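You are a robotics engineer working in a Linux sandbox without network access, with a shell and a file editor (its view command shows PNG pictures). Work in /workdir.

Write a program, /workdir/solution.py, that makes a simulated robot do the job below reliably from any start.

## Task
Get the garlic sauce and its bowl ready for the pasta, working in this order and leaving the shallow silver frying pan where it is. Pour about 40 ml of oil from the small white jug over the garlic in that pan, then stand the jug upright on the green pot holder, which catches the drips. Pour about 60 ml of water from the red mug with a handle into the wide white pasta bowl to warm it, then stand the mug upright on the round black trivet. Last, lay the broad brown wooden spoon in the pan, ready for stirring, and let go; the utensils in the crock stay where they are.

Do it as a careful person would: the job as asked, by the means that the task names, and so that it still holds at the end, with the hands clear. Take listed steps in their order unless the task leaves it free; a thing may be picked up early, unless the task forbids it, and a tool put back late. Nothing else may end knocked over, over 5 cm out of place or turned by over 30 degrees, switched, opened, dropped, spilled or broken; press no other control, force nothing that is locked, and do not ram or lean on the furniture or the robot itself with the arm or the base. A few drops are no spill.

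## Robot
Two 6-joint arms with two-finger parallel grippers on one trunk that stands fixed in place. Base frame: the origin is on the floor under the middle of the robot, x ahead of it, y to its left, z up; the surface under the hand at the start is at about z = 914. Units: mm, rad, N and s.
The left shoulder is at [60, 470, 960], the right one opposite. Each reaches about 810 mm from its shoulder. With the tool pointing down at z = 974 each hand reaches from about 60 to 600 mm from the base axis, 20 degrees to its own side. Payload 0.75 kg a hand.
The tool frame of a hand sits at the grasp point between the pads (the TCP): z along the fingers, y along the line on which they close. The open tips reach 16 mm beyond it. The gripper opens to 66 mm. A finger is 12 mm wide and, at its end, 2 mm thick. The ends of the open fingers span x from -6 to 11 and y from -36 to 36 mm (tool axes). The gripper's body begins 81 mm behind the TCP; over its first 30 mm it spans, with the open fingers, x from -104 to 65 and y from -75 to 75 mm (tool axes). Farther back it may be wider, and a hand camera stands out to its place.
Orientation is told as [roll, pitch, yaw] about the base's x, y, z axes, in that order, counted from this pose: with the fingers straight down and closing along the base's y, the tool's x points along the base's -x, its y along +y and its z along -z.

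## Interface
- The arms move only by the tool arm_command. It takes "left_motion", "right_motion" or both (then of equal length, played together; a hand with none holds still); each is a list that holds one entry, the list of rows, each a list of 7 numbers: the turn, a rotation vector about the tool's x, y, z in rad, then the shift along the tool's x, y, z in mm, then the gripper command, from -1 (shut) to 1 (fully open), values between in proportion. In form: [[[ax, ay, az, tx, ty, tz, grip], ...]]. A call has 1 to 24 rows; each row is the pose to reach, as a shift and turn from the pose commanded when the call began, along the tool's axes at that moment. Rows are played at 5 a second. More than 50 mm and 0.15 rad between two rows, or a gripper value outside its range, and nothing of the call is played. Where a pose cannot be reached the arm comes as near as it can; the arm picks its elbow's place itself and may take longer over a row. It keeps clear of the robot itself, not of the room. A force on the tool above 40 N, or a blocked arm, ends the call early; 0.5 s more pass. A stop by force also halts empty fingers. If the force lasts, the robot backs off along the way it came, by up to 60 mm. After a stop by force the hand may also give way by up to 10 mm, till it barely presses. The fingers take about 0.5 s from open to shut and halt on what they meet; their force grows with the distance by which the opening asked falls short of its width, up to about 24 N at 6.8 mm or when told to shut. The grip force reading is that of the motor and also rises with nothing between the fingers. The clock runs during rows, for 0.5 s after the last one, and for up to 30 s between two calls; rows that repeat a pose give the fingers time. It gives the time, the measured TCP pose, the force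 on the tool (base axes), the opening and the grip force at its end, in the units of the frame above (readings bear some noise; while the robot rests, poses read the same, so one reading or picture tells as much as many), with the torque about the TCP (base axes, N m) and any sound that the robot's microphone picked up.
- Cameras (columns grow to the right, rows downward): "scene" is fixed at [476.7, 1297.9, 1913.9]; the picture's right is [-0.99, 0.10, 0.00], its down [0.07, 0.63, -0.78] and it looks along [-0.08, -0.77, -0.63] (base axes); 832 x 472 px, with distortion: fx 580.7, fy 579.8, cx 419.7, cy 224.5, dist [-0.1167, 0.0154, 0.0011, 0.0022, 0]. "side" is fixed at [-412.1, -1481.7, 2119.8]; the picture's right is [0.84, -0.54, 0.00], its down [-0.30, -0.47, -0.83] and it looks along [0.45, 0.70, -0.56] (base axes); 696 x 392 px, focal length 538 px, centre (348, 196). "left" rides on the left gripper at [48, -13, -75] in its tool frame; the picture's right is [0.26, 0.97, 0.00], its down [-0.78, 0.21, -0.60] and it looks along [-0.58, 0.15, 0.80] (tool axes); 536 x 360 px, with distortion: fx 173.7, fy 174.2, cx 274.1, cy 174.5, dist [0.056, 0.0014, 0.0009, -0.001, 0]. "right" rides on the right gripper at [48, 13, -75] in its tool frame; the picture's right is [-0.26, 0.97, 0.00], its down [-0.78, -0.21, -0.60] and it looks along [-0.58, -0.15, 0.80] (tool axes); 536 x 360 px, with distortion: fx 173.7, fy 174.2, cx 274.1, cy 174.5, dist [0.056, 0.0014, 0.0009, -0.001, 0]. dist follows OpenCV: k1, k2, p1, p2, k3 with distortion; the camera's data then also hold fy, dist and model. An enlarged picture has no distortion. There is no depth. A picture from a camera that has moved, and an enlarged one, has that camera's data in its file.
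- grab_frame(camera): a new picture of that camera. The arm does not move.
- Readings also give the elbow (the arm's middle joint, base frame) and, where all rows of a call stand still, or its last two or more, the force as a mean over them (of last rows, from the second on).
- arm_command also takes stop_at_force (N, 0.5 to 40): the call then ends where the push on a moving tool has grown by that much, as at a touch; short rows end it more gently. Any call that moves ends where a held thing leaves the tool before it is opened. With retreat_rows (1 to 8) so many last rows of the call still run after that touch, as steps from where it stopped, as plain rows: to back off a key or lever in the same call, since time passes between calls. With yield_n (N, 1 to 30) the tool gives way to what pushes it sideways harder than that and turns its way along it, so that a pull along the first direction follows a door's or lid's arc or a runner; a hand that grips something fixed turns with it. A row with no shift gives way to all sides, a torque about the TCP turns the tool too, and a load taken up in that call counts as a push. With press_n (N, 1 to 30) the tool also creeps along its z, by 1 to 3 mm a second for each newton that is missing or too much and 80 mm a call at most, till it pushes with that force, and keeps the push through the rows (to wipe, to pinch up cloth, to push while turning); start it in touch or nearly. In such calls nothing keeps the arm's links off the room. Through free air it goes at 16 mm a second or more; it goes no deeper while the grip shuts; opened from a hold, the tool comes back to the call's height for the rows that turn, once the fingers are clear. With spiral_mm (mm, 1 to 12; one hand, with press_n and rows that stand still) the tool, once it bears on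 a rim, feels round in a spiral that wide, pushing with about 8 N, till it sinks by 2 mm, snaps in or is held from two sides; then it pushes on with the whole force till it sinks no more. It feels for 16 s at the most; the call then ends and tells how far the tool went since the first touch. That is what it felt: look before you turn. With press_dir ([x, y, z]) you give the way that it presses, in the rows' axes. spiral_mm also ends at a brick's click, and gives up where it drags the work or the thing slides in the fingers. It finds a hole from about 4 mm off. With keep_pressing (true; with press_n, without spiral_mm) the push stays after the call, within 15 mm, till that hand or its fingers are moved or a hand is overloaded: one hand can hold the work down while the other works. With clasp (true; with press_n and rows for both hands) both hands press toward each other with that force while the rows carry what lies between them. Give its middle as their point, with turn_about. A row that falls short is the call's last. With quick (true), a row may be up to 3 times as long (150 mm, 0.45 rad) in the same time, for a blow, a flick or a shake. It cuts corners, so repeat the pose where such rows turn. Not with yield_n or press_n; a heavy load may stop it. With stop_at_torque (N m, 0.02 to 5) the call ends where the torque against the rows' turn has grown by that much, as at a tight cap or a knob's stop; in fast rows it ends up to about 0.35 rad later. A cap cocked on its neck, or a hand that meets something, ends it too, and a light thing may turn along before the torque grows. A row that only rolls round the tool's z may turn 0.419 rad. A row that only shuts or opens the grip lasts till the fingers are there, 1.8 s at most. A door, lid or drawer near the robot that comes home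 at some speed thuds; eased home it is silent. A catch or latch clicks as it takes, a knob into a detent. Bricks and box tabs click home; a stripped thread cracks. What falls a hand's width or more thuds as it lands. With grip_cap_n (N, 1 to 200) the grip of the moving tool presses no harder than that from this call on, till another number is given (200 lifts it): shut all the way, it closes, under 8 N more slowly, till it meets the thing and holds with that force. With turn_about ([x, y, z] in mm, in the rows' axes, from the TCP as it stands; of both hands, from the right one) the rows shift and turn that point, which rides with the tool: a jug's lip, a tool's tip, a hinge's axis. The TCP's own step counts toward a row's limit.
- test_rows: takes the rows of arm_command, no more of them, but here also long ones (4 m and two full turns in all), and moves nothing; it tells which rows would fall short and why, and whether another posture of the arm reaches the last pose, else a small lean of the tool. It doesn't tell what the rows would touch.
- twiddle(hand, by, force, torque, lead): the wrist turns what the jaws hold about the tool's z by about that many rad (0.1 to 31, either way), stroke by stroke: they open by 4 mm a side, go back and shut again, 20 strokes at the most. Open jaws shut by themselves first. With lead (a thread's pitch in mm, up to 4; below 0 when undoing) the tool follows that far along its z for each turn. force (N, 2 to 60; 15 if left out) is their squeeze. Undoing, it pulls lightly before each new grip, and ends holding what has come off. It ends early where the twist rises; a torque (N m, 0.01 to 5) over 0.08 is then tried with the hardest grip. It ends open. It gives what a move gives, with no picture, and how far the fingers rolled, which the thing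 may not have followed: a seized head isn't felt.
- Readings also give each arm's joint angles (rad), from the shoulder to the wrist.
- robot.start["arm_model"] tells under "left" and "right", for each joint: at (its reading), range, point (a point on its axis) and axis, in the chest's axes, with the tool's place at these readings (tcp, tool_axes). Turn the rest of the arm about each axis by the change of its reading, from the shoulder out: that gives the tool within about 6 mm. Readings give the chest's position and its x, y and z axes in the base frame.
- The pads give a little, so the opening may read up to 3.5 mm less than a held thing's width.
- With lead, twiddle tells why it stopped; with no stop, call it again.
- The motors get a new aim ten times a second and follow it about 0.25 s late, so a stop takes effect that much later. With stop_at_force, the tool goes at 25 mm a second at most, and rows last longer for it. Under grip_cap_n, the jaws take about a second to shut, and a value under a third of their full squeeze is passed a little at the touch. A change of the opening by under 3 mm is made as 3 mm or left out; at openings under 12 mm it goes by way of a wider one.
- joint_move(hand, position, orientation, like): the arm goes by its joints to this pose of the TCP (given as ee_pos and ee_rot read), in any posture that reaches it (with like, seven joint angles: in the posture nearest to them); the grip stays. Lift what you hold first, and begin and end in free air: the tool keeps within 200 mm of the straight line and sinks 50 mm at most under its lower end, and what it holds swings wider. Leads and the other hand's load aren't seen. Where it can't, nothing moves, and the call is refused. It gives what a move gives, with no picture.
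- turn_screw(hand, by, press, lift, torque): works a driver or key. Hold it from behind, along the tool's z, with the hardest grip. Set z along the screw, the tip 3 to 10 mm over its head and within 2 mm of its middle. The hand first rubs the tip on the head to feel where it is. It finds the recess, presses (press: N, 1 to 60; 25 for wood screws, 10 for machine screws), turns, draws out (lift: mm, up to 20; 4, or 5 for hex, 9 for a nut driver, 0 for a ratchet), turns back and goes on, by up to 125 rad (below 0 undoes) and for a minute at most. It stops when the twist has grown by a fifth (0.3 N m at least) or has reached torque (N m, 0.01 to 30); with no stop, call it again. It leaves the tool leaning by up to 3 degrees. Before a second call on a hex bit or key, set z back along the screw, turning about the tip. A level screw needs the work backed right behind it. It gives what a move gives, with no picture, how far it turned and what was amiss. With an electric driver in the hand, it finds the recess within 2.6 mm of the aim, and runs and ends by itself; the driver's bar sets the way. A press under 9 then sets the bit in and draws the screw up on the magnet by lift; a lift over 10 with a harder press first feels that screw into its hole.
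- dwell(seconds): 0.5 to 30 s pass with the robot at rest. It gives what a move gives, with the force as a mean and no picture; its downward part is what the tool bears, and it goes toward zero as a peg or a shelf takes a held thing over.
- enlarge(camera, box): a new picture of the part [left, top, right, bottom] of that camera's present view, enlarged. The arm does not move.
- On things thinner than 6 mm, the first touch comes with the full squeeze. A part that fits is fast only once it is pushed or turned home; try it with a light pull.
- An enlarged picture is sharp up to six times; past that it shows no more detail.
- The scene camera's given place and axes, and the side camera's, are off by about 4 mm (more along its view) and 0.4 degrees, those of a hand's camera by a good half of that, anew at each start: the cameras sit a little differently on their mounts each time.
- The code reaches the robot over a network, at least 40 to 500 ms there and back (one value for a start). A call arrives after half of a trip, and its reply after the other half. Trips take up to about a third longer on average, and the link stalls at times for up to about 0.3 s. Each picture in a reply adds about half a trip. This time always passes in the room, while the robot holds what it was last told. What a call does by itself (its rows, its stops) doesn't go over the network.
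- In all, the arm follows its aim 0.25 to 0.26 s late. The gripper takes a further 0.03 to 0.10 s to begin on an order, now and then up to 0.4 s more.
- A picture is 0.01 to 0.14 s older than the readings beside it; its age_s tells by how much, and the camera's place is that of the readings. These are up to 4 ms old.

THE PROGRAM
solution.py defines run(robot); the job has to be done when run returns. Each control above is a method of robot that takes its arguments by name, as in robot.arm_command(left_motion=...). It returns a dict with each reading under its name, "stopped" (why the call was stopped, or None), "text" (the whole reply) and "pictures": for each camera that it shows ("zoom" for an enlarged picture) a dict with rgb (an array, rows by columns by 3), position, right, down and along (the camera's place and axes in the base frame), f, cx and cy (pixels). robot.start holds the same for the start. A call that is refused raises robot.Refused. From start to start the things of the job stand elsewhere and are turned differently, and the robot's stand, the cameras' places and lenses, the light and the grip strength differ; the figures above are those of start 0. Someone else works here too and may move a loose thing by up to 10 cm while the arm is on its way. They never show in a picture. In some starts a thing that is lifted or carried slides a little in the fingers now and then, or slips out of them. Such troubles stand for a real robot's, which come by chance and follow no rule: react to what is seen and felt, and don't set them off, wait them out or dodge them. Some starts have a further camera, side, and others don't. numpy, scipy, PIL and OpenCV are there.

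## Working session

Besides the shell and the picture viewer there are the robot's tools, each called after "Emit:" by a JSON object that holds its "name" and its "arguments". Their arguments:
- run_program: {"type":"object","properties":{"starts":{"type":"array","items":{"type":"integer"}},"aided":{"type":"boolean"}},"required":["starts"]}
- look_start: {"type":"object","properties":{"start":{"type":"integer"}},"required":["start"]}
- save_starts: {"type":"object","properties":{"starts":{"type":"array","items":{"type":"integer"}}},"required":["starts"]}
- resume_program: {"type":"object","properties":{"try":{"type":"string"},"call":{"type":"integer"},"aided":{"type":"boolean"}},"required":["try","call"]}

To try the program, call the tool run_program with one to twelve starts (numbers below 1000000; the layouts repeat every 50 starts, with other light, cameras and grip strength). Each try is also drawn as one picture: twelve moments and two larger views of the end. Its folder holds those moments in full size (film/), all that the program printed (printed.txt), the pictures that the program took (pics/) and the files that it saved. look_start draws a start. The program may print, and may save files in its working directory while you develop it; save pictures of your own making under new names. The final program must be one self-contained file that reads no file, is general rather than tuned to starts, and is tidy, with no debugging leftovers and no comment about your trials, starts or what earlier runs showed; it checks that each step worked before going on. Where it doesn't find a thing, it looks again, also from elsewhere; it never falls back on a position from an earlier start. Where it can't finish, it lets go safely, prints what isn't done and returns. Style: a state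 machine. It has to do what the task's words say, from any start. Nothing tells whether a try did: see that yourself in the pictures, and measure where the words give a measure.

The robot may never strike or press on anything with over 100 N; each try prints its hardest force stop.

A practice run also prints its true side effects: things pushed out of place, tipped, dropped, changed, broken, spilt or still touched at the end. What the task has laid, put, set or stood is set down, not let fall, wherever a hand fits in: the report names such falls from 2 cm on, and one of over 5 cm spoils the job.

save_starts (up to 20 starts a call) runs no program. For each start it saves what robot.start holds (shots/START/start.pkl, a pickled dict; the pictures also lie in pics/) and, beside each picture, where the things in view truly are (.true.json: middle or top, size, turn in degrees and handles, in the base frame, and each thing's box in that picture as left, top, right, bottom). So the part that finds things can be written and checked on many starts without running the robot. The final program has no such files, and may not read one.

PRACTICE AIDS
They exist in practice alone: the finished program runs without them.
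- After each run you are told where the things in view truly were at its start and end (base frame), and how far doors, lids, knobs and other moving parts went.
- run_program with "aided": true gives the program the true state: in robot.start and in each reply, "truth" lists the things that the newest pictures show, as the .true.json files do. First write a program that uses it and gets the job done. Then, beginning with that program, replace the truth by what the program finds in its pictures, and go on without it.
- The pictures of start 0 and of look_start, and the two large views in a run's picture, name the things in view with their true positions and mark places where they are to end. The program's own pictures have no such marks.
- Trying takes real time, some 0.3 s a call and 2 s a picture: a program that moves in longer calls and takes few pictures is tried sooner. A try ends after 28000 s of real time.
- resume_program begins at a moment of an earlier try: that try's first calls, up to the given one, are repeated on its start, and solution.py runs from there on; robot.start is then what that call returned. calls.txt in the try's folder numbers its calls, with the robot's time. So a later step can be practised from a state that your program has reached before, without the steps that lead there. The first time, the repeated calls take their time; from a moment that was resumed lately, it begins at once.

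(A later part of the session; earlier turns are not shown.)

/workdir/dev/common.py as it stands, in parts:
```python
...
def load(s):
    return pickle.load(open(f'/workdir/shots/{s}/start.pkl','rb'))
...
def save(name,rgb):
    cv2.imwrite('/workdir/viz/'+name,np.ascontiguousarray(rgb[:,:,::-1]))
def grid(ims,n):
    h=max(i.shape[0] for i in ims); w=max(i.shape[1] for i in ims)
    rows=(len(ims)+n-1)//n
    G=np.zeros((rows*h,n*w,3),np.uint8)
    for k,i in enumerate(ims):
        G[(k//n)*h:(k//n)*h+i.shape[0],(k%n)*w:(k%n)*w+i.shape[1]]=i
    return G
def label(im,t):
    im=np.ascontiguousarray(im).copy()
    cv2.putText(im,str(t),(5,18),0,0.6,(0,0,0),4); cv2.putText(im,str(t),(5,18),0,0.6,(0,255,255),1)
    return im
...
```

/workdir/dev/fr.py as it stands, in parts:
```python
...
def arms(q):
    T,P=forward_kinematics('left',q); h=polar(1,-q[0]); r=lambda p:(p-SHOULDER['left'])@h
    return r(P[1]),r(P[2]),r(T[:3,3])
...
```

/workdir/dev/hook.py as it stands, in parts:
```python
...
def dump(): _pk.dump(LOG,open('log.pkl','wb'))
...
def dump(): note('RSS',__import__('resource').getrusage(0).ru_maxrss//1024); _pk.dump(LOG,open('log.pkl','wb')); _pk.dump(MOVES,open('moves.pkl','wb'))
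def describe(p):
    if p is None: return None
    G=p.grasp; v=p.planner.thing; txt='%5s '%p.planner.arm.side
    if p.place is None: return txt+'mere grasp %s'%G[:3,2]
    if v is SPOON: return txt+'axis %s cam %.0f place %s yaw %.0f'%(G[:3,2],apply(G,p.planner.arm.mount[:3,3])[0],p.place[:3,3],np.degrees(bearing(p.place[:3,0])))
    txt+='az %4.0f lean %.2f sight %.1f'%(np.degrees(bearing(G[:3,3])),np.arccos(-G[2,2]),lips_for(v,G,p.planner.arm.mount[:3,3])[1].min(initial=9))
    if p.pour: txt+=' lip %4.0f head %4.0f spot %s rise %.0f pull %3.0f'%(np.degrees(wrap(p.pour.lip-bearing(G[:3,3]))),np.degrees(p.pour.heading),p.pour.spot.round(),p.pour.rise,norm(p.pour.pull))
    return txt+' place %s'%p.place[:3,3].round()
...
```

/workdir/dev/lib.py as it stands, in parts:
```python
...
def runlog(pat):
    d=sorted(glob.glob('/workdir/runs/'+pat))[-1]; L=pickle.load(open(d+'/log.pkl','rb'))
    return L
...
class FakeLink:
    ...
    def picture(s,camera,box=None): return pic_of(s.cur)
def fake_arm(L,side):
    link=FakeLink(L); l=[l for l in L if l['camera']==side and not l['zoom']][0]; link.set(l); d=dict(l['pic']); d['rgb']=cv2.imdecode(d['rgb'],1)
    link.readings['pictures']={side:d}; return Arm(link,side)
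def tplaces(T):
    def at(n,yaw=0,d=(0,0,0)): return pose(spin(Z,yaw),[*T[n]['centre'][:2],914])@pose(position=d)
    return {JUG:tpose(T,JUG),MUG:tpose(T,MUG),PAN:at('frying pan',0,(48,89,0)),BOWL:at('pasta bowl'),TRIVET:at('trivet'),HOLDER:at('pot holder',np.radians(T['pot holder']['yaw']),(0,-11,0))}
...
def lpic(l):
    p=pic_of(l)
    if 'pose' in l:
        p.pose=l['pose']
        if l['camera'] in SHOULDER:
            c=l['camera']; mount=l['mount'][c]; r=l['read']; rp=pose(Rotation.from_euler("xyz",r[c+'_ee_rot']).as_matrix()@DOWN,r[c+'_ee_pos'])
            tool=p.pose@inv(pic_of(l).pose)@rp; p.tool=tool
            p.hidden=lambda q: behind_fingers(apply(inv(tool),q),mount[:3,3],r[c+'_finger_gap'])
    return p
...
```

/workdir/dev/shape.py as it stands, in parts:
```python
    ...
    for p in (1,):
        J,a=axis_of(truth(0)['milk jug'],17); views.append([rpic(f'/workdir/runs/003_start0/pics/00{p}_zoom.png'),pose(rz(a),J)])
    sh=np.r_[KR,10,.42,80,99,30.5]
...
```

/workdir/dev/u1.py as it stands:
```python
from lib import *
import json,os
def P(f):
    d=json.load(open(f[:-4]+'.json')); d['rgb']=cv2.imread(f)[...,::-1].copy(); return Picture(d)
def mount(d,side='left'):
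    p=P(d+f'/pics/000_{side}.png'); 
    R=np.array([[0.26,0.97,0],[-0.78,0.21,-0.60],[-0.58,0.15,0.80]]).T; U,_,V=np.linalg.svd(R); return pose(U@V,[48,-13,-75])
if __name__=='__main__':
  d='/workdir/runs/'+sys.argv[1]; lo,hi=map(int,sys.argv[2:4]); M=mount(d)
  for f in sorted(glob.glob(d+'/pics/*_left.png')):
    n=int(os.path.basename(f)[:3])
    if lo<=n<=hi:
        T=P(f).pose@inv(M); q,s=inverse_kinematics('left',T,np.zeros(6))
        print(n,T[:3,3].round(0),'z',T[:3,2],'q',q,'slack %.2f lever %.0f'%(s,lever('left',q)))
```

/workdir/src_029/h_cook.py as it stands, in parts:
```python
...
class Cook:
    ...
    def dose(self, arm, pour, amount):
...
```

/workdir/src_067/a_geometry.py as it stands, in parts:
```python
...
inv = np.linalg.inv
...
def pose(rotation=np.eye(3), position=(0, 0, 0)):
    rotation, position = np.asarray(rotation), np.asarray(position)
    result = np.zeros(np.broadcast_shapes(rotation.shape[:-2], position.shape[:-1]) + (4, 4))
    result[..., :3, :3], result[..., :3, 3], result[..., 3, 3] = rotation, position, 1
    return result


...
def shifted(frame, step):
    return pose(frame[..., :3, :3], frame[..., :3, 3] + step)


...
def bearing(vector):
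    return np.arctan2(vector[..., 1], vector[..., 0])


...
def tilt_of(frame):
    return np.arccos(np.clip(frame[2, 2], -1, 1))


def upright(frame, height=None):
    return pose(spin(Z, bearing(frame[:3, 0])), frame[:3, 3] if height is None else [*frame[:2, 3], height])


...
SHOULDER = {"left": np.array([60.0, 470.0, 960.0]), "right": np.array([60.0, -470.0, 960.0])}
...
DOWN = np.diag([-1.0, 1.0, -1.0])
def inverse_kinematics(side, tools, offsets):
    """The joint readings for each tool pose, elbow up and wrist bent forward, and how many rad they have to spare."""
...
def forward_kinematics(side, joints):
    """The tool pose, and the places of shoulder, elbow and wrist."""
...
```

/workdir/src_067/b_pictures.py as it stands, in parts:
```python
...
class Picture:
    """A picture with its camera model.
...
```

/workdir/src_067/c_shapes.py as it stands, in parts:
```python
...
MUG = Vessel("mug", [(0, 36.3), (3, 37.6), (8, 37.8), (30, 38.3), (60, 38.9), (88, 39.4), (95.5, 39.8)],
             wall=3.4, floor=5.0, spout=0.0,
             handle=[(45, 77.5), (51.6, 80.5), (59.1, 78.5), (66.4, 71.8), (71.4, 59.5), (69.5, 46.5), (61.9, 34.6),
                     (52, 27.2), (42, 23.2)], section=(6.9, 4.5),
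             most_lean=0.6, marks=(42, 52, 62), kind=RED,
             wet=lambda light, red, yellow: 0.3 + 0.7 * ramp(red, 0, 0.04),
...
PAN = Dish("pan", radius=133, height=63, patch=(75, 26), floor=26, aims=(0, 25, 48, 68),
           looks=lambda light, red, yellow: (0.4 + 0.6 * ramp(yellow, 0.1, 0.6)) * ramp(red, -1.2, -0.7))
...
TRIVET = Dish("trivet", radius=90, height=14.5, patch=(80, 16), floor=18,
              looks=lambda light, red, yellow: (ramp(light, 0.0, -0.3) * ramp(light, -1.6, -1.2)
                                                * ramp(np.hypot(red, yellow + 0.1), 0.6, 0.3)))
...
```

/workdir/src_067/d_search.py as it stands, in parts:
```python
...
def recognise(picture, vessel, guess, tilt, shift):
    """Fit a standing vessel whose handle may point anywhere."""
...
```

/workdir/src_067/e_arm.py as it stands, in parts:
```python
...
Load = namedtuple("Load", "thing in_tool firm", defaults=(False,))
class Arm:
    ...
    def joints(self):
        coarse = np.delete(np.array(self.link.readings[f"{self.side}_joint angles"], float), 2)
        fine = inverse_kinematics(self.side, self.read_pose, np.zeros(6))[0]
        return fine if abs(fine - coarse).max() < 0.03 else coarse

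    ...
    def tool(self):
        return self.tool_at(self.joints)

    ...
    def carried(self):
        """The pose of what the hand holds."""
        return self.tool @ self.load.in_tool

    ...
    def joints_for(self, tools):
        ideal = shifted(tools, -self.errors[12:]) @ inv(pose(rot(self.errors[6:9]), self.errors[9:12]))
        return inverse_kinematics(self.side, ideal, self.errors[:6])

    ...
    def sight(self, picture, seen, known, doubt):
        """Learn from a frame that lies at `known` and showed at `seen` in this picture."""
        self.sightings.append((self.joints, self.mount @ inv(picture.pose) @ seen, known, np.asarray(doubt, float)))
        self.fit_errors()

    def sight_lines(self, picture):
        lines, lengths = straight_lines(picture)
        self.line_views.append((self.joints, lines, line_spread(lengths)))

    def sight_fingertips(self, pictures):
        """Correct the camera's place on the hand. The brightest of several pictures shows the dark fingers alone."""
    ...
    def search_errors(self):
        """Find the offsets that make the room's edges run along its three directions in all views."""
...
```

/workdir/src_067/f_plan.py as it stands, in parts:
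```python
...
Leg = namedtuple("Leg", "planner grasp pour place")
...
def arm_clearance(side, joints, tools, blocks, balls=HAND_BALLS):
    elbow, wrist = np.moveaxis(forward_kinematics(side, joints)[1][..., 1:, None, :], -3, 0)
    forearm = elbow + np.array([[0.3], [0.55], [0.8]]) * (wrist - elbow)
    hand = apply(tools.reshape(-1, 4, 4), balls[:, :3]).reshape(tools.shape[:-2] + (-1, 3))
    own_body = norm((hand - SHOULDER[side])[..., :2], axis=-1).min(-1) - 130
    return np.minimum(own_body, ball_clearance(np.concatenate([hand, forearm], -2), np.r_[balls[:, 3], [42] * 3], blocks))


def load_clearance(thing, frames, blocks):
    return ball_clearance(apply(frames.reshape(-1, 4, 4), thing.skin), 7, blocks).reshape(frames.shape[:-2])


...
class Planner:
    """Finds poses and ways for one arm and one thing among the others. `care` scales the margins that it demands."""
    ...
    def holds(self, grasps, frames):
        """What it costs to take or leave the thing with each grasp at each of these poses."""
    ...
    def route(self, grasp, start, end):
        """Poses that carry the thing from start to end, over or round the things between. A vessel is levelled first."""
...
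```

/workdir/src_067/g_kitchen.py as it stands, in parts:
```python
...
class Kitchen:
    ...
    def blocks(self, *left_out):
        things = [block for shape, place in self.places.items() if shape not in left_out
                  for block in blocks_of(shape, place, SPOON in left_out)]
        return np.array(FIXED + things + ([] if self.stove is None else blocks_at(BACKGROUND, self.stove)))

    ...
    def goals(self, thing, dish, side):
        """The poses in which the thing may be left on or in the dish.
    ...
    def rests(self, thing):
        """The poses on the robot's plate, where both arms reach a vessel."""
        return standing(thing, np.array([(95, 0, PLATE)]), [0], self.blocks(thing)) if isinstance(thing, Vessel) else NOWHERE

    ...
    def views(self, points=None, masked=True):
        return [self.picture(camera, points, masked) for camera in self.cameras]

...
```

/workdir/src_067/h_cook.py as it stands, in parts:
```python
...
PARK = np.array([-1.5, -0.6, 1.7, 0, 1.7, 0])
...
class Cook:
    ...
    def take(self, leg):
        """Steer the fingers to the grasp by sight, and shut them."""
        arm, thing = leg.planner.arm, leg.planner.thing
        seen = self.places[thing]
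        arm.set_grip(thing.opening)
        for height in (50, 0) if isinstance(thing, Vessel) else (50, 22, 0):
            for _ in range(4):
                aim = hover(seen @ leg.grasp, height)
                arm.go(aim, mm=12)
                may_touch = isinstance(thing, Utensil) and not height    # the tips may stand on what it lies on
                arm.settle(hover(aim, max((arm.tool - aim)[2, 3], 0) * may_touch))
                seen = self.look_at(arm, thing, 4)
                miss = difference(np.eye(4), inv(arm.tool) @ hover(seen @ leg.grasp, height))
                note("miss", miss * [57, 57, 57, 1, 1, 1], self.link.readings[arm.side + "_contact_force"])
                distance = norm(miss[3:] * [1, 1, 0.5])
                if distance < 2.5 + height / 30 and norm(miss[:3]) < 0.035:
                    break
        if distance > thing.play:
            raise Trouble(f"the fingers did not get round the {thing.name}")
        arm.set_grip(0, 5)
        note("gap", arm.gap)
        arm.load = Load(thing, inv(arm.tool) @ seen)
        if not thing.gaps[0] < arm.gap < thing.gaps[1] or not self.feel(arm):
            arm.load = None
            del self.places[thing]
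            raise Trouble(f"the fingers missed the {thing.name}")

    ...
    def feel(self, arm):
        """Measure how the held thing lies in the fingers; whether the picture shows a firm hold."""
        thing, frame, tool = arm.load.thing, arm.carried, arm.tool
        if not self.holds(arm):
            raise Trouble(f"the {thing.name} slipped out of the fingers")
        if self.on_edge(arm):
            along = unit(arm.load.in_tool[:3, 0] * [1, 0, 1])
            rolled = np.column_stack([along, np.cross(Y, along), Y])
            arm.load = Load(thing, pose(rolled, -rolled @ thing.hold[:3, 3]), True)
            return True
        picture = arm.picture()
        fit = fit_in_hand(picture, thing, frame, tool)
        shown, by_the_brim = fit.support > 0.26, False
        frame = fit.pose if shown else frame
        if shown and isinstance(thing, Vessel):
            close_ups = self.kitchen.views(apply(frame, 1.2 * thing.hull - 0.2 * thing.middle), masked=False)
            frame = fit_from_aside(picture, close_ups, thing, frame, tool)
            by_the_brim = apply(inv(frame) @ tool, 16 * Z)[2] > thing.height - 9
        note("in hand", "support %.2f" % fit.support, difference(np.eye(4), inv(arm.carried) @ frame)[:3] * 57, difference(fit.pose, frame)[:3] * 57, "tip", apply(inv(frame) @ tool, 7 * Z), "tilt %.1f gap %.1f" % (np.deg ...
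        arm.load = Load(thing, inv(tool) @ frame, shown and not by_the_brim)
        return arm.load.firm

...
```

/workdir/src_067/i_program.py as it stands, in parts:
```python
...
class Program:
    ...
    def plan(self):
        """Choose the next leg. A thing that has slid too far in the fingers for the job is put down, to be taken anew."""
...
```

View /workdir/viz/a.png

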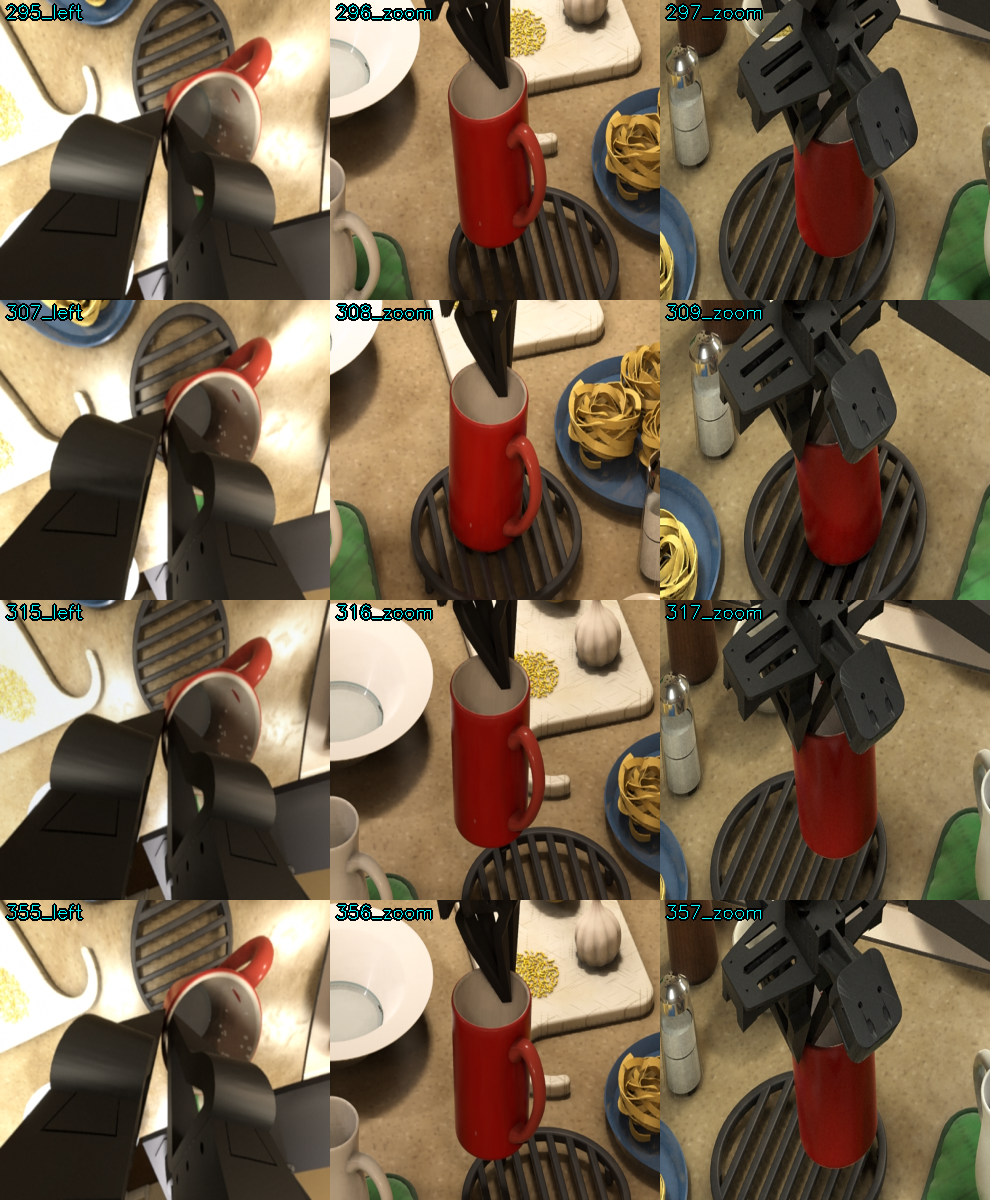

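```bash
cd /workdir/dev; ls ../runs/069_start527/pics/*.png | head -42 | xargs -n1 basename | tr '\n' ' '; cat > u2.py <<'E'
from lib import *
import json,os
def D(f):
    d=json.load(open(f[:-4]+'.json')); d['rgb']=cv2.imread(f)[...,::-1].copy(); return d
S=pickle.load(open(sorted(glob.glob('/workdir/shots/*/start.pkl'))[0],'rb'))
def rp(r,s): return pose(Rotation.from_euler("xyz",r[s+'_ee_rot']).as_matrix()@DOWN,r[s+'_ee_pos'])
M={s:inv(rp(S,s))@Picture(S['pictures'][s]).pose for s in SHOULDER}
class Fake:
    Refused=KeyError
    def __init__(s,run):
        s.dir='/workdir/runs/'+run+'/pics/'; s.files={int(os.path.basename(f)[:3]):f for f in glob.glob(s.dir+'*.png') if not os.path.basename(f).startswith('000')}
        s.start={'t':0,'pictures':{c:D(s.dir+f'000_{c}.png') for c in ('left','right','scene','side') if os.path.exists(s.dir+f'000_{c}.png')}}
        for c in SHOULDER: s.set(c,s.start['pictures'][c],66)
        s.queue=[]
    def set(s,c,d,gap):
        T=Picture(d).pose@inv(M[c]); q=inverse_kinematics(c,T,np.zeros(6))[0]
        s.start.update({c+'_ee_pos':T[:3,3],c+'_ee_rot':Rotation.from_matrix(T[:3,:3]@DOWN).as_euler('xyz'),c+'_joint angles':np.insert(q,2,0),c+'_finger_gap':gap,c+'_contact_force':[0,0,0]})
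    def at(s,c,n,gap=66,queue=None): s.set(c,D(s.files[n]),gap); s.queue=list(queue or [n])
    def grab_frame(s,camera): return {'pictures':{camera:D(s.files[s.queue.pop(0)])}}
    def enlarge(s,camera,box): return {'pictures':{'zoom':D(s.files[s.queue.pop(0)])}}
    def ids(s,c): return sorted(n for n,f in s.files.items() if f.endswith(c+'.png'))
def setup(run):
    R=Fake(run); G=Program(R)
    for c in SHOULDER:
        arm=G.arms[c]; pics=[]
        for n in R.ids(c)[:5]:
            R.at(c,n); pics.append(arm.picture()); arm.sight_lines(pics[-1])
        arm.sight_fingertips(pics); arm.search_errors(); print(c,np.degrees(arm.errors[:9]))
    for c in SHOULDER:
        T=forward_kinematics(c,PARK)[0]; R.start.update({c+'_ee_pos':T[:3,3],c+'_ee_rot':Rotation.from_matrix(T[:3,:3]@DOWN).as_euler('xyz'),c+'_joint angles':np.insert(PARK,2,0)})
    R.queue=[R.ids(c)[0] for c in G.kitchen.cameras]; G.kitchen.views()
    return R,G
def T_(**k): return {n.replace('_',' '):dict(centre=v[:3],yaw=v[3],foot_top_z=[914+(v[4] if len(v)>4 else 0)]) for n,v in k.items()}
def s527():
    R,G=setup('069_start527')
    G.places.update(tplaces(T_(milk_jug=(397,303,974,-44,10),frying_pan=(429,-192,978,-118),pot_holder=(385,326,920,1),mug=(554,161,961,-97),pasta_bowl=(420,614,936,-83),trivet=(610,330,923,-90))))
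    G.kitchen.stove=G.places[PAN]; G.job=G.jobs[1]; G.job.dose.poured=60; arm=G.arms['left']
    R.at('left',196,3); arm.load=Load(MUG,inv(arm.tool)@G.places[MUG]); return R,G,arm
if __name__=='__main__':
    R,G,arm=s527()
    print('places',G.places[MUG][:3,3],arm.tool[:3,3])
    best=None
    R.at('left',196,3); p=arm.picture(); f=recognise(p,MUG,G.places[MUG],0.03,25); print(f.support,f.pose[:3,3]); arm.load=Load(MUG,inv(arm.tool)@f.pose)
    arm.sight(p,f.pose,upright(G.places[MUG],914),[0.02,0.02,1,50,50,3])
    for n in R.ids('left'):
        if n>=196 and all(k in R.files for k in (n+1,)) or n in (318,355):
            z=[k for k in range(n+1,n+5) if k in R.files and R.files[k].endswith('zoom.png')][:2]
            if len(z)<2 or R.files[n+1].endswith('left.png') if n+1 in R.files else len(z)<2: continue
            R.at('left',n,3,[n]+z); G.cook.feel(arm); g=inv(arm.load.in_tool)
            print(n,'firm',arm.load.firm,'foot',arm.carried[:3,3].round(0),'tilt %.1f'%np.degrees(tilt_of(arm.carried)),'lean %.1f'%np.degrees(np.pi-tilt_of(g)),'tcp',g[:3,3].round(1))
    pickle.dump((arm.load.in_tool,arm.errors),open('s527.pkl','wb'))
E
python3 u2.py
```

```text
000_left.png 000_right.png 000_scene.png 000_side.png 005_left.png 007_left.png 010_left.png 012_left.png 015_left.png 021_right.png 024_right.png 026_right.png 029_right.png 032_right.png 036_scene.png 037_side.png 038_zoom.png 040_zoom.png 041_zoom.png 042_zoom.png 046_zoom.png 052_zoom.png 058_zoom.png 060_left.png 061_zoom.png 063_zoom.png 065_left.png 066_zoom.png 067_zoom.png 070_left.png 071_zoom.png 072_zoom.png 073_scene.png 074_side.png 075_left.png 077_left.png 078_zoom.png 079_zoom.png 080_zoom.png 083_left.png 084_zoom.png 085_zoom.png left [-0.73 -0.73  0.34  3.18 -1.88 -0.14  0.1  -0.04  0.  ]
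right [ 0.01  0.3  -0.33  0.02  0.98 -0.23 -0.12  0.01 -0.01]
places [556.32 179.86 914.  ] [ 593.22  190.15 1002.5 ]
0.37806938159879344 [560.78 175.86 919.61]
196 firm True foot [561. 171. 914.] tilt 2.5 lean 31.9 tcp [-19.6  28.6  84.7]
202 firm True foot [556. 174. 951.] tilt 6.9 lean 27.0 tcp [-20.   30.3  86.3]
209 firm True foot [437. 617. 977.] tilt 2.2 lean 25.6 tcp [-20.7  29.9  86.1]
216 firm True foot [459. 630. 984.] tilt 14.5 lean 25.6 tcp [-20.5  30.   87.2]
221 firm True foot [475. 639. 993.] tilt 30.4 lean 25.8 tcp [-20.   30.   86.2]
226 firm True foot [487. 641. 997.] tilt 41.7 lean 24.7 tcp [-19.2  30.5  87.3]
236 firm True foot [ 495.  642. 1005.] tilt 72.4 lean 25.7 tcp [-20.2  30.   86.5]
240 firm True foot [ 495.  643. 1010.] tilt 76.3 lean 25.5 tcp [-20.3  29.9  86.8]
246 firm True foot [485. 640. 996.] tilt 39.0 lean 24.1 tcp [-20.2  29.8  87. ]
251 firm True foot [ 493.  644. 1002.] tilt 52.6 lean 24.4 tcp [-19.9  30.1  86.9]
256 firm True foot [ 495.  645. 1004.] tilt 60.6 lean 24.8 tcp [-20.4  29.9  86.9]
264 firm True foot [ 496.  644. 1009.] tilt 75.4 lean 24.7 tcp [-20.5  29.8  86.7]
268 firm True foot [ 495.  645. 1013.] tilt 78.0 lean 24.9 tcp [-20.3  29.9  86.4]
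274 firm True foot [486. 640. 998.] tilt 41.1 lean 23.8 tcp [-20.2  29.5  86.6]
279 firm True foot [ 494.  645. 1004.] tilt 55.0 lean 24.1 tcp [-20.8  29.6  86.7]
284 firm True foot [ 495.  647. 1005.] tilt 62.5 lean 25.0 tcp [-20.8  29.7  86.7]
289 firm True foot [441. 615. 974.] tilt 3.6 lean 20.4 tcp [-21.2  29.2  86.8]
295 firm True foot [581. 335. 959.] tilt 7.3 lean 13.5 tcp [-20.7  30.3  89.6]
307 firm True foot [608. 328. 936.] tilt 0.7 lean 14.1 tcp [-20.9  30.4  90.1]
315 firm True foot [560. 340. 987.] tilt 0.8 lean 14.4 tcp [-21.1  30.5  90.4]
318 firm True foot [561. 340. 983.] tilt 1.0 lean 14.1 tcp [-21.3  30.3  90.1]
334 firm True foot [561. 340. 978.] tilt 0.5 lean 13.8 tcp [-21.4  30.4  90.4]
341 firm True foot [561. 340. 978.] tilt 0.4 lean 13.8 tcp [-21.4  30.4  90.5]
348 firm True foot [561. 340. 978.] tilt 0.6 lean 13.5 tcp [-21.4  30.4  90.3]
355 firm True foot [562. 337. 977.] tilt 1.5 lean 12.2 tcp [-21.1  30.7  91.9]
```

```bash
cd /workdir/dev; cat > u3.py <<'E'
from u2 import *
R,G,arm=s527(); it,arm.errors=pickle.load(open('s527.pkl','rb')); R.at('left',355,3); arm.load=Load(MUG,it,True)
G.leg=Leg(Planner(arm,MUG,G.kitchen.blocks(MUG),1),inv(it),None,None)
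VERBOSE.append(1)
t=time.time()
try: print(G.plan(),describe(G.leg))
except Trouble as e: print(e)
print(time.time()-t)
g=inv(it); goals=G.kitchen.goals(MUG,TRIVET,'left'); rests=G.kitchen.rests(MUG)
for care in (1,0,-.5):
    p=Planner(arm,MUG,G.kitchen.blocks(MUG),care)
    h=p.holds([g],goals.frames)[0]; r=p.holds([g],rests.frames)[0]
    print(care,'goals',np.isfinite(h).sum(),[ (f[:3,3].round(0).tolist(),round(np.degrees(bearing(f[:3,0])))) for f in goals.frames[np.isfinite(h)]][:30],'rests',np.isfinite(r).sum())
    print(' routes',[p.route(g,arm.carried,f) is not None for f in goals.frames[np.isfinite(h)]][:30],[p.route(g,arm.carried,f) is not None for f in rests.frames[np.isfinite(r)]])
print(np.degrees(bearing(arm.carried[:3,0])))
E
python3 u3.py
```

```text
left [-0.73 -0.73  0.34  3.18 -1.88 -0.14  0.1  -0.04  0.  ]
right [ 0.01  0.3  -0.33  0.02  0.98 -0.23 -0.12  0.01 -0.01]
plan 1 0 inf None
plan 0.5 0 inf None
plan 0 0 inf None
plan 1 1 inf None
plan 0.5 1 inf None
plan 0 1 inf None
plan -0.5 0 1.3553637738486373  left az  124 lean 0.21 sight 0.0 place [610. 330. 932.]
State.CARRY  left az  124 lean 0.21 sight 0.0 place [610. 330. 932.]
9.033838748931885
1 goals 6 [([593.0, 334.0, 932.0], -15), ([593.0, 334.0, 932.0], 0), ([576.0, 339.0, 932.0], -15), ([576.0, 339.0, 932.0], 0), ([576.0, 339.0, 932.0], 15), ([576.0, 339.0, 932.0], 30)] rests 21
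 routes [False, False, False, False, False, False] [True, True, True, True, True, False, False, False, True, True, True, True, False, False, False, False, False, True, True, True, True]
0 goals 22 [([610.0, 330.0, 932.0], -15), ([593.0, 334.0, 932.0], -45), ([593.0, 334.0, 932.0], -30), ([593.0, 334.0, 932.0], -15), ([593.0, 334.0, 932.0], 0), ([593.0, 334.0, 932.0], 15), ([593.0, 334.0, 932.0], 30), ([576.0, 339.0, 932.0], -60), ([576.0, 339.0, 932.0], -45), ([576.0, 339.0, 932.0], -30), ([576.0, 339.0, 932.0], -15), ([576.0, 339.0, 932.0], 0), ([576.0, 339.0, 932.0], 15), ([576.0, 339.0, 932.0], 30), ([576.0, 339.0, 932.0], 45), ([593.0, 300.0, 932.0], -30), ([593.0, 300.0, 932.0], -15), ([593.0, 300.0, 932.0], 0), ([609.0, 365.0, 932.0], -30), ([609.0, 365.0, 932.0], -15), ([609.0, 365.0, 932.0], 0), ([609.0, 365.0, 932.0], 15)] rests 24
 routes [False, True, False, False, False, False, False, True, True, False, False, False, False, False, False, False, False, False, False, False, False, False] [True, True, True, True, True, False, False, False, False, True, True, True, True, True, True, True, True, True, True, True, True, True, True, True]
-0.5 goals 27 [([610.0, 330.0, 932.0], -30), ([610.0, 330.0, 932.0], -15), ([610.0, 330.0, 932.0], 0), ([593.0, 334.0, 932.0], -45), ([593.0, 334.0, 932.0], -30), ([593.0, 334.0, 932.0], -15), ([593.0, 334.0, 932.0], 0), ([593.0, 334.0, 932.0], 15), ([593.0, 334.0, 932.0], 30), ([576.0, 339.0, 932.0], -60), ([576.0, 339.0, 932.0], -45), ([576.0, 339.0, 932.0], -30), ([576.0, 339.0, 932.0], -15), ([576.0, 339.0, 932.0], 0), ([576.0, 339.0, 932.0], 15), ([576.0, 339.0, 932.0], 30), ([576.0, 339.0, 932.0], 45), ([593.0, 300.0, 932.0], -45), ([593.0, 300.0, 932.0], -30), ([593.0, 300.0, 932.0], -15), ([593.0, 300.0, 932.0], 0), ([593.0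, 300.0, 932.0], 15), ([609.0, 365.0, 932.0], -30), ([609.0, 365.0, 932.0], -15), ([609.0, 365.0, 932.0], 0), ([609.0, 365.0, 932.0], 15), ([609.0, 365.0, 932.0], 30)] rests 24
 routes [True, False, False, True, False, False, False, False, False, True, True, False, False, False, False, False, False, True, False, False, False, False, True, True, True, True, True] [True, True, True, True, True, False, False, False, False, True, True, True, True, True, True, True, True, True, True, True, True, True, True, True]
-59.9002037404046
```

```bash
cd /workdir/dev; cat > u4.py <<'E'
from u2 import *
R,G,arm=s527(); it,arm.errors=pickle.load(open('s527.pkl','rb')); R.at('left',355,3); arm.load=Load(MUG,it,True)
g=inv(it); goals=G.kitchen.goals(MUG,TRIVET,'left')
p=Planner(arm,MUG,G.kitchen.blocks(MUG),0); h=p.holds([g],goals.frames)[0]
for f,c,hh in zip(goals.frames[np.isfinite(h)][:12],goals.costs[np.isfinite(h)],h[np.isfinite(h)]):
    out=[]
    for dz in (0,20,32,46,90):
        F=shifted(f,dz*Z); q,s=arm.joints_for(F@g); out.append('%d: q2 %.2f q5 %.2f s %.2f ac %.0f lc %.0f'%(dz,q[2],q[5],s,arm_clearance('left',q,F@g,p.blocks),load_clearance(MUG,F,p.blocks)))
    print(f[:2,3].round(),round(np.degrees(bearing(f[:3,0]))),'%.1f %.1f'%(c,hh),' | '.join(out))
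print(arm.joints)
E
python3 u4.py | tail -13
```

```text
[610. 330.] -15 0.0 1.5 0: q2 0.86 q5 -2.70 s 0.36 ac 75 lc -0 | 20: q2 0.75 q5 -2.70 s 0.35 ac 95 lc 20 | 32: q2 0.68 q5 -2.71 s 0.34 ac 101 lc 32 | 46: q2 0.56 q5 -2.72 s 0.27 ac 107 lc 46 | 90: q2 0.20 q5 -2.74 s -0.19 ac 120 lc 62
[593. 334.] -45 1.2 1.3 0: q2 0.89 q5 3.02 s 0.04 ac 75 lc -0 | 20: q2 0.79 q5 3.02 s 0.04 ac 95 lc 20 | 32: q2 0.72 q5 3.02 s 0.04 ac 100 lc 32 | 46: q2 0.62 q5 3.02 s 0.03 ac 106 lc 46 | 90: q2 0.20 q5 3.03 s -0.17 ac 126 lc 90
[593. 334.] -30 1.2 1.1 0: q2 0.96 q5 -2.98 s 0.07 ac 75 lc -0 | 20: q2 0.87 q5 -2.98 s 0.07 ac 95 lc 20 | 32: q2 0.81 q5 -2.99 s 0.07 ac 107 lc 32 | 46: q2 0.73 q5 -2.99 s 0.06 ac 113 lc 46 | 90: q2 0.20 q5 -3.00 s -0.12 ac 126 lc 87
[593. 334.] -15 1.2 0.6 0: q2 1.00 q5 -2.69 s 0.36 ac 71 lc -0 | 20: q2 0.92 q5 -2.70 s 0.36 ac 89 lc 20 | 32: q2 0.86 q5 -2.70 s 0.35 ac 100 lc 32 | 46: q2 0.78 q5 -2.71 s 0.35 ac 113 lc 46 | 90: q2 0.30 q5 -2.74 s 0.01 ac 134 lc 80
[593. 334.] 0 1.2 0.6 0: q2 1.01 q5 -2.40 s 0.61 ac 70 lc -0 | 20: q2 0.92 q5 -2.41 s 0.54 ac 88 lc 20 | 32: q2 0.87 q5 -2.42 s 0.49 ac 99 lc 32 | 46: q2 0.79 q5 -2.43 s 0.43 ac 113 lc 46 | 90: q2 0.34 q5 -2.47 s 0.04 ac 136 lc 77
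[593. 334.] 15 1.2 0.9 0: q2 0.98 q5 -2.11 s 0.55 ac 75 lc -0 | 20: q2 0.90 q5 -2.13 s 0.48 ac 95 lc 20 | 32: q2 0.83 q5 -2.14 s 0.43 ac 106 lc 32 | 46: q2 0.75 q5 -2.15 s 0.37 ac 119 lc 46 | 90: q2 0.20 q5 -2.22 s -0.11 ac 121 lc 80
[593. 334.] 30 1.2 1.4 0: q2 0.92 q5 -1.84 s 0.47 ac 75 lc -0 | 20: q2 0.83 q5 -1.85 s 0.40 ac 95 lc 20 | 32: q2 0.76 q5 -1.87 s 0.35 ac 107 lc 32 | 46: q2 0.67 q5 -1.88 s 0.28 ac 120 lc 46 | 90: q2 0.20 q5 -1.95 s -0.15 ac 118 lc 87
[576. 339.] -60 2.3 1.0 0: q2 0.93 q5 2.73 s 0.32 ac 75 lc -0 | 20: q2 0.84 q5 2.74 s 0.32 ac 95 lc 20 | 32: q2 0.77 q5 2.74 s 0.31 ac 107 lc 32 | 46: q2 0.68 q5 2.75 s 0.31 ac 116 lc 46 | 90: q2 0.20 q5 2.77 s -0.15 ac 130 lc 90
[576. 339.] -45 2.3 1.3 0: q2 1.02 q5 3.01 s 0.04 ac 75 lc -0 | 20: q2 0.94 q5 3.01 s 0.04 ac 95 lc 20 | 32: q2 0.88 q5 3.01 s 0.04 ac 107 lc 32 | 46: q2 0.81 q5 3.02 s 0.04 ac 121 lc 46 | 90: q2 0.40 q5 3.02 s 0.03 ac 145 lc 90
[576. 339.] -30 2.3 1.1 0: q2 1.09 q5 -2.98 s 0.07 ac 75 lc -0 | 20: q2 1.01 q5 -2.98 s 0.07 ac 93 lc 20 | 32: q2 0.96 q5 -2.99 s 0.07 ac 104 lc 32 | 46: q2 0.89 q5 -2.99 s 0.07 ac 117 lc 46 | 90: q2 0.57 q5 -3.00 s 0.06 ac 151 lc 90
[576. 339.] -15 2.3 0.0 0: q2 1.12 q5 -2.69 s 0.37 ac 66 lc -0 | 20: q2 1.05 q5 -2.69 s 0.36 ac 84 lc 20 | 32: q2 0.99 q5 -2.70 s 0.36 ac 96 lc 32 | 46: q2 0.93 q5 -2.70 s 0.35 ac 110 lc 46 | 90: q2 0.64 q5 -2.72 s 0.32 ac 153 lc 90
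[576. 339.] 0 2.3 0.0 0: q2 1.13 q5 -2.39 s 0.66 ac 64 lc -0 | 20: q2 1.05 q5 -2.40 s 0.59 ac 83 lc 20 | 32: q2 1.00 q5 -2.41 s 0.55 ac 95 lc 32 | 46: q2 0.93 q5 -2.42 s 0.49 ac 108 lc 46 | 90: q2 0.65 q5 -2.45 s 0.29 ac 151 lc 90
[0.16 0.47 0.89 0.04 1.6  2.74]
```

```bash
cd /workdir/dev; d=../runs/069_start524; grep -n dwell $d/calls.txt | tr '\n' ' '; echo; awk '{printf "%s:%s:%s ", $1,$2,substr($4,1,5)} END{print ""}' $d/calls.txt | tr ' ' '\n' | awk -F: '$1>=352 && $1<=420' | tr '\n' ' '; echo; python3 u1.py 069_start524 230 470 | awk 'NR<=14 || NR>=0' | cut -c1-130 | tail -42
```

```text
142:142 224.3 s dwell 169:169 245.8 s dwell 419:419 586.8 s dwell 446:446 611.1 s dwell 
352:502.3:enlar 353:502.5:enlar 354:505.0:arm_c 355:507.9:arm_c 356:507.9:enlar 357:510.6:joint 358:512.4:joint 359:514.1:joint 360:515.9:joint 361:516.1:grab_ 362:516.3:grab_ 363:521.4:joint 364:523.0:joint 365:524.5:joint 366:526.1:joint 367:526.2:enlar 368:528.4:arm_c 369:530.8:arm_c 370:531.8:arm_c 371:531.9:enlar 372:534.0:arm_c 373:535.0:arm_c 374:535.2:enlar 375:537.5:arm_c 376:537.6:grab_ 377:537.9:enlar 378:538.0:enlar 379:541.4:arm_c 380:541.5:grab_ 381:541.8:enlar 382:542.0:enlar 383:548.6:arm_c 384:554.1:arm_c 385:557.1:arm_c 386:557.3:grab_ 387:557.8:enlar 388:558.0:enlar 389:558.7:grab_ 390:558.9:grab_ 391:559.1:grab_ 392:561.5:arm_c 393:561.6:grab_ 394:562.0:enlar 395:562.4:enlar 396:563.2:enlar 397:565.5:arm_c 398:565.6:grab_ 399:566.0:enlar 400:566.2:enlar 401:567.2:enlar 402:569.4:arm_c 403:569.5:grab_ 404:569.9:enlar 405:570.1:enlar 406:570.9:enlar 407:571.1:grab_ 408:571.3:grab_ 409:571.5:grab_ 410:577.4:arm_c 411:578.5:arm_c 412:578.6:grab_ 413:578.9:enlar 414:579.1:enlar 415:581.8:arm_c 416:582.0:grab_ 417:582.3:enlar 418:582.5:enlar 419:586.8:dwell 420:589.9:arm_c 
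269 [118.  -1. 916.] z [ 0.17 -0.1  -0.98] q [ 1.52  0.39  1.53 -0.18  1.12  0.43] slack 0.83 lever 371
273 [121.   0. 964.] z [ 0.17 -0.11 -0.98] q [ 1.51  0.34  1.44 -0.17  1.24  0.4 ] slack 0.88 lever 366
279 [ 452.  206. 1054.] z [ 0.22 -0.05 -0.97] q [ 0.63  0.25  1.28 -0.09  1.41 -0.54] slack 0.74 lever 350
284 [ 452.  206. 1053.] z [ 0.22 -0.05 -0.98] q [ 0.63  0.25  1.28 -0.09  1.41 -0.54] slack 0.74 lever 350
293 [ 472.  190. 1006.] z [ 0.24 -0.06 -0.97] q [ 0.63  0.33  1.32 -0.1   1.26 -0.53] slack 0.89 lever 372
319 [ 573.   45. 1006.] z [ 0.68 -0.2  -0.71] q [ 0.8   0.7   0.88 -0.46  0.89 -2.55] slack 0.51 lever 474
362 [ 466.   23. 1005.] z [ 0.57 -0.14 -0.81] q [ 0.96  0.57  1.05 -0.46  1.07 -2.38] slack 0.66 lever 439
367 [ 465.   23. 1044.] z [ 0.56 -0.13 -0.82] q [ 0.96  0.58  0.9  -0.42  1.22 -2.45] slack 0.60 lever 440
374 [ 82.  44. 971.] z [ 0.53  0.11 -0.84] q [ 1.76  0.38  1.46 -0.53  1.55 -1.08] slack 0.60 lever 360
379 [ 82.  45. 970.] z [ 0.53  0.11 -0.84] q [ 1.76  0.38  1.46 -0.53  1.55 -1.08] slack 0.60 lever 361
387 [ 83.  28. 923.] z [ 0.52  0.08 -0.85] q [ 1.75  0.46  1.49 -0.53  1.41 -1.05] slack 0.73 lever 375
412 [ 65.  20. 921.] z [-0.27 -0.49 -0.83] q [1.4  0.15 1.99 0.65 0.62 1.88] slack 0.52 lever 299
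416 [ 68.  22. 965.] z [-0.26 -0.49 -0.83] q [1.4  0.08 1.92 0.54 0.73 2.01] slack 0.63 lever 291
423 [ 439.  410. 1071.] z [ 0.44 -0.12 -0.89] q [ 0.12 -0.21  1.84  0.07  1.05  2.72] slack 0.34 lever 223
428 [ 439.  410. 1069.] z [ 0.43 -0.12 -0.89] q [ 0.12 -0.21  1.84  0.07  1.05  2.72] slack 0.34 lever 223
430 [ 443.  411. 1085.] z [ 0.19 -0.27 -0.94] q [ 0.01 -0.05  1.58  0.27  1.41  2.73] slack 0.32 lever 263
435 [ 446.  419. 1092.] z [ 0.04 -0.5  -0.87] q [-0.13  0.07  1.47  0.52  1.62  2.65] slack 0.40 lever 291
440 [ 450.  427. 1089.] z [-0.06 -0.66 -0.75] q [-0.22  0.17  1.42  0.69  1.75  2.66] slack 0.39 lever 314
446 [ 450.  427. 1089.] z [-0.06 -0.66 -0.75] q [-0.22  0.17  1.42  0.69  1.75  2.66] slack 0.39 lever 314
449 [ 465.  451. 1064.] z [-0.21 -0.92 -0.33] q [-0.35  0.46  1.36  1.06  2.01  2.71] slack 0.14 lever 371
453 [ 468.  454. 1064.] z [-0.21 -0.94 -0.26] q [-0.37  0.49  1.35  1.11  2.03  2.76] slack 0.11 lever 376
458 [ 448.  423. 1092.] z [-0.04 -0.65 -0.76] q [-0.21  0.15  1.43  0.69  1.73  2.71] slack 0.34 lever 308
463 [ 454.  433. 1085.] z [-0.13 -0.77 -0.63] q [-0.27  0.26  1.39  0.82  1.85  2.7 ] slack 0.29 lever 333
468 [ 458.  440. 1079.] z [-0.17 -0.85 -0.5 ] q [-0.31  0.34  1.37  0.93  1.92  2.7 ] slack 0.22 lever 349
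```

```bash
cd /workdir/dev; d=../runs/069_start524; awk '{printf "%s:%s:%s ", $1,$2,substr($4,1,5)} END{print ""}' $d/calls.txt | tr ' ' '\n' | awk -F: '$1>=458 && $1<=478' | tr '\n' ' '; echo; python3 u1.py 069_start524 470 530 | cut -c1-130; python3 - <<'E'
from u2 import *
R=Fake('069_start524'); L=[n for n in R.ids('left') if n>=412]
z=lambda n:[k for k in range(n+1,n+5) if k in R.files and R.files[k].endswith('zoom.png')][:2]
last=[n for n in L if n<515]; print(last)
pick=[416,423]+[n for n in last if n>490][:4]
ims=[]
for n in pick:
    for k in [n]+z(n)[:1]: ims.append(label(cv2.resize(D(R.files[k])['rgb'],(330,260),interpolation=cv2.INTER_AREA),str(k)))
save('a.png',grid(ims,4))
E
```

```text
458:621.0:grab_ 459:621.3:enlar 460:621.5:enlar 461:622.3:enlar 462:626.8:arm_c 463:627.0:grab_ 464:627.3:enlar 465:627.5:enlar 466:635.4:arm_c 467:640.9:arm_c 468:646.4:arm_c 469:648.1:joint 470:649.7:joint 471:651.2:joint 472:652.8:joint 473:652.9:grab_ 474:653.1:grab_ 475:657.0:joint 476:658.8:joint 477:660.4:arm_c 478:660.5:grab_ 
474 [ 458.  441. 1079.] z [-0.17 -0.85 -0.5 ] q [-0.31  0.34  1.37  0.93  1.92  2.7 ] slack 0.22 lever 349
476 [ 466.  454. 1064.] z [-0.22 -0.93 -0.29] q [-0.36  0.48  1.36  1.09  2.02  2.73] slack 0.12 lever 373
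480 [ 469.  457. 1064.] z [-0.22 -0.94 -0.25] q [-0.37  0.5   1.34  1.12  2.04  2.76] slack 0.10 lever 378
485 [ 450.  427. 1091.] z [-0.07 -0.69 -0.72] q [-0.23  0.19  1.41  0.73  1.78  2.71] slack 0.34 lever 317
490 [ 456.  435. 1084.] z [-0.15 -0.79 -0.59] q [-0.28  0.29  1.37  0.86  1.88  2.71] slack 0.27 lever 340
495 [ 461.  441. 1078.] z [-0.18 -0.86 -0.49] q [-0.32  0.36  1.36  0.95  1.93  2.71] slack 0.21 lever 353
500 [ 442.  410. 1072.] z [ 0.27 -0.1  -0.96] q [ 0.12 -0.09  1.67  0.07  1.28  2.85] slack 0.20 lever 252
516 [ 455.  432. 1205.] z [ 0.45 -0.04 -0.89] q [ 0.1  -0.09  1.25 -0.    1.51 -0.  ] slack 0.63 lever 243
520 [ 379.  230. 1206.] z [ 0.36 -0.27 -0.89] q [ 0.64 -0.08  1.24 -0.    1.51 -0.  ] slack 0.63 lever 245
525 [ 418.  643. 1206.] z [ 0.41  0.2  -0.89] q [-0.45 -0.09  1.25 -0.    1.51 -0.01] slack 0.64 lever 243
530 [ 262.  123. 1204.] z [ 0.23 -0.39 -0.89] q [ 1.04 -0.08  1.24  0.    1.51 -0.  ] slack 0.63 lever 247
[412, 416, 423, 428, 430, 435, 440, 446, 449, 453, 458, 463, 468, 474, 476, 480, 485, 490, 495, 500]
```

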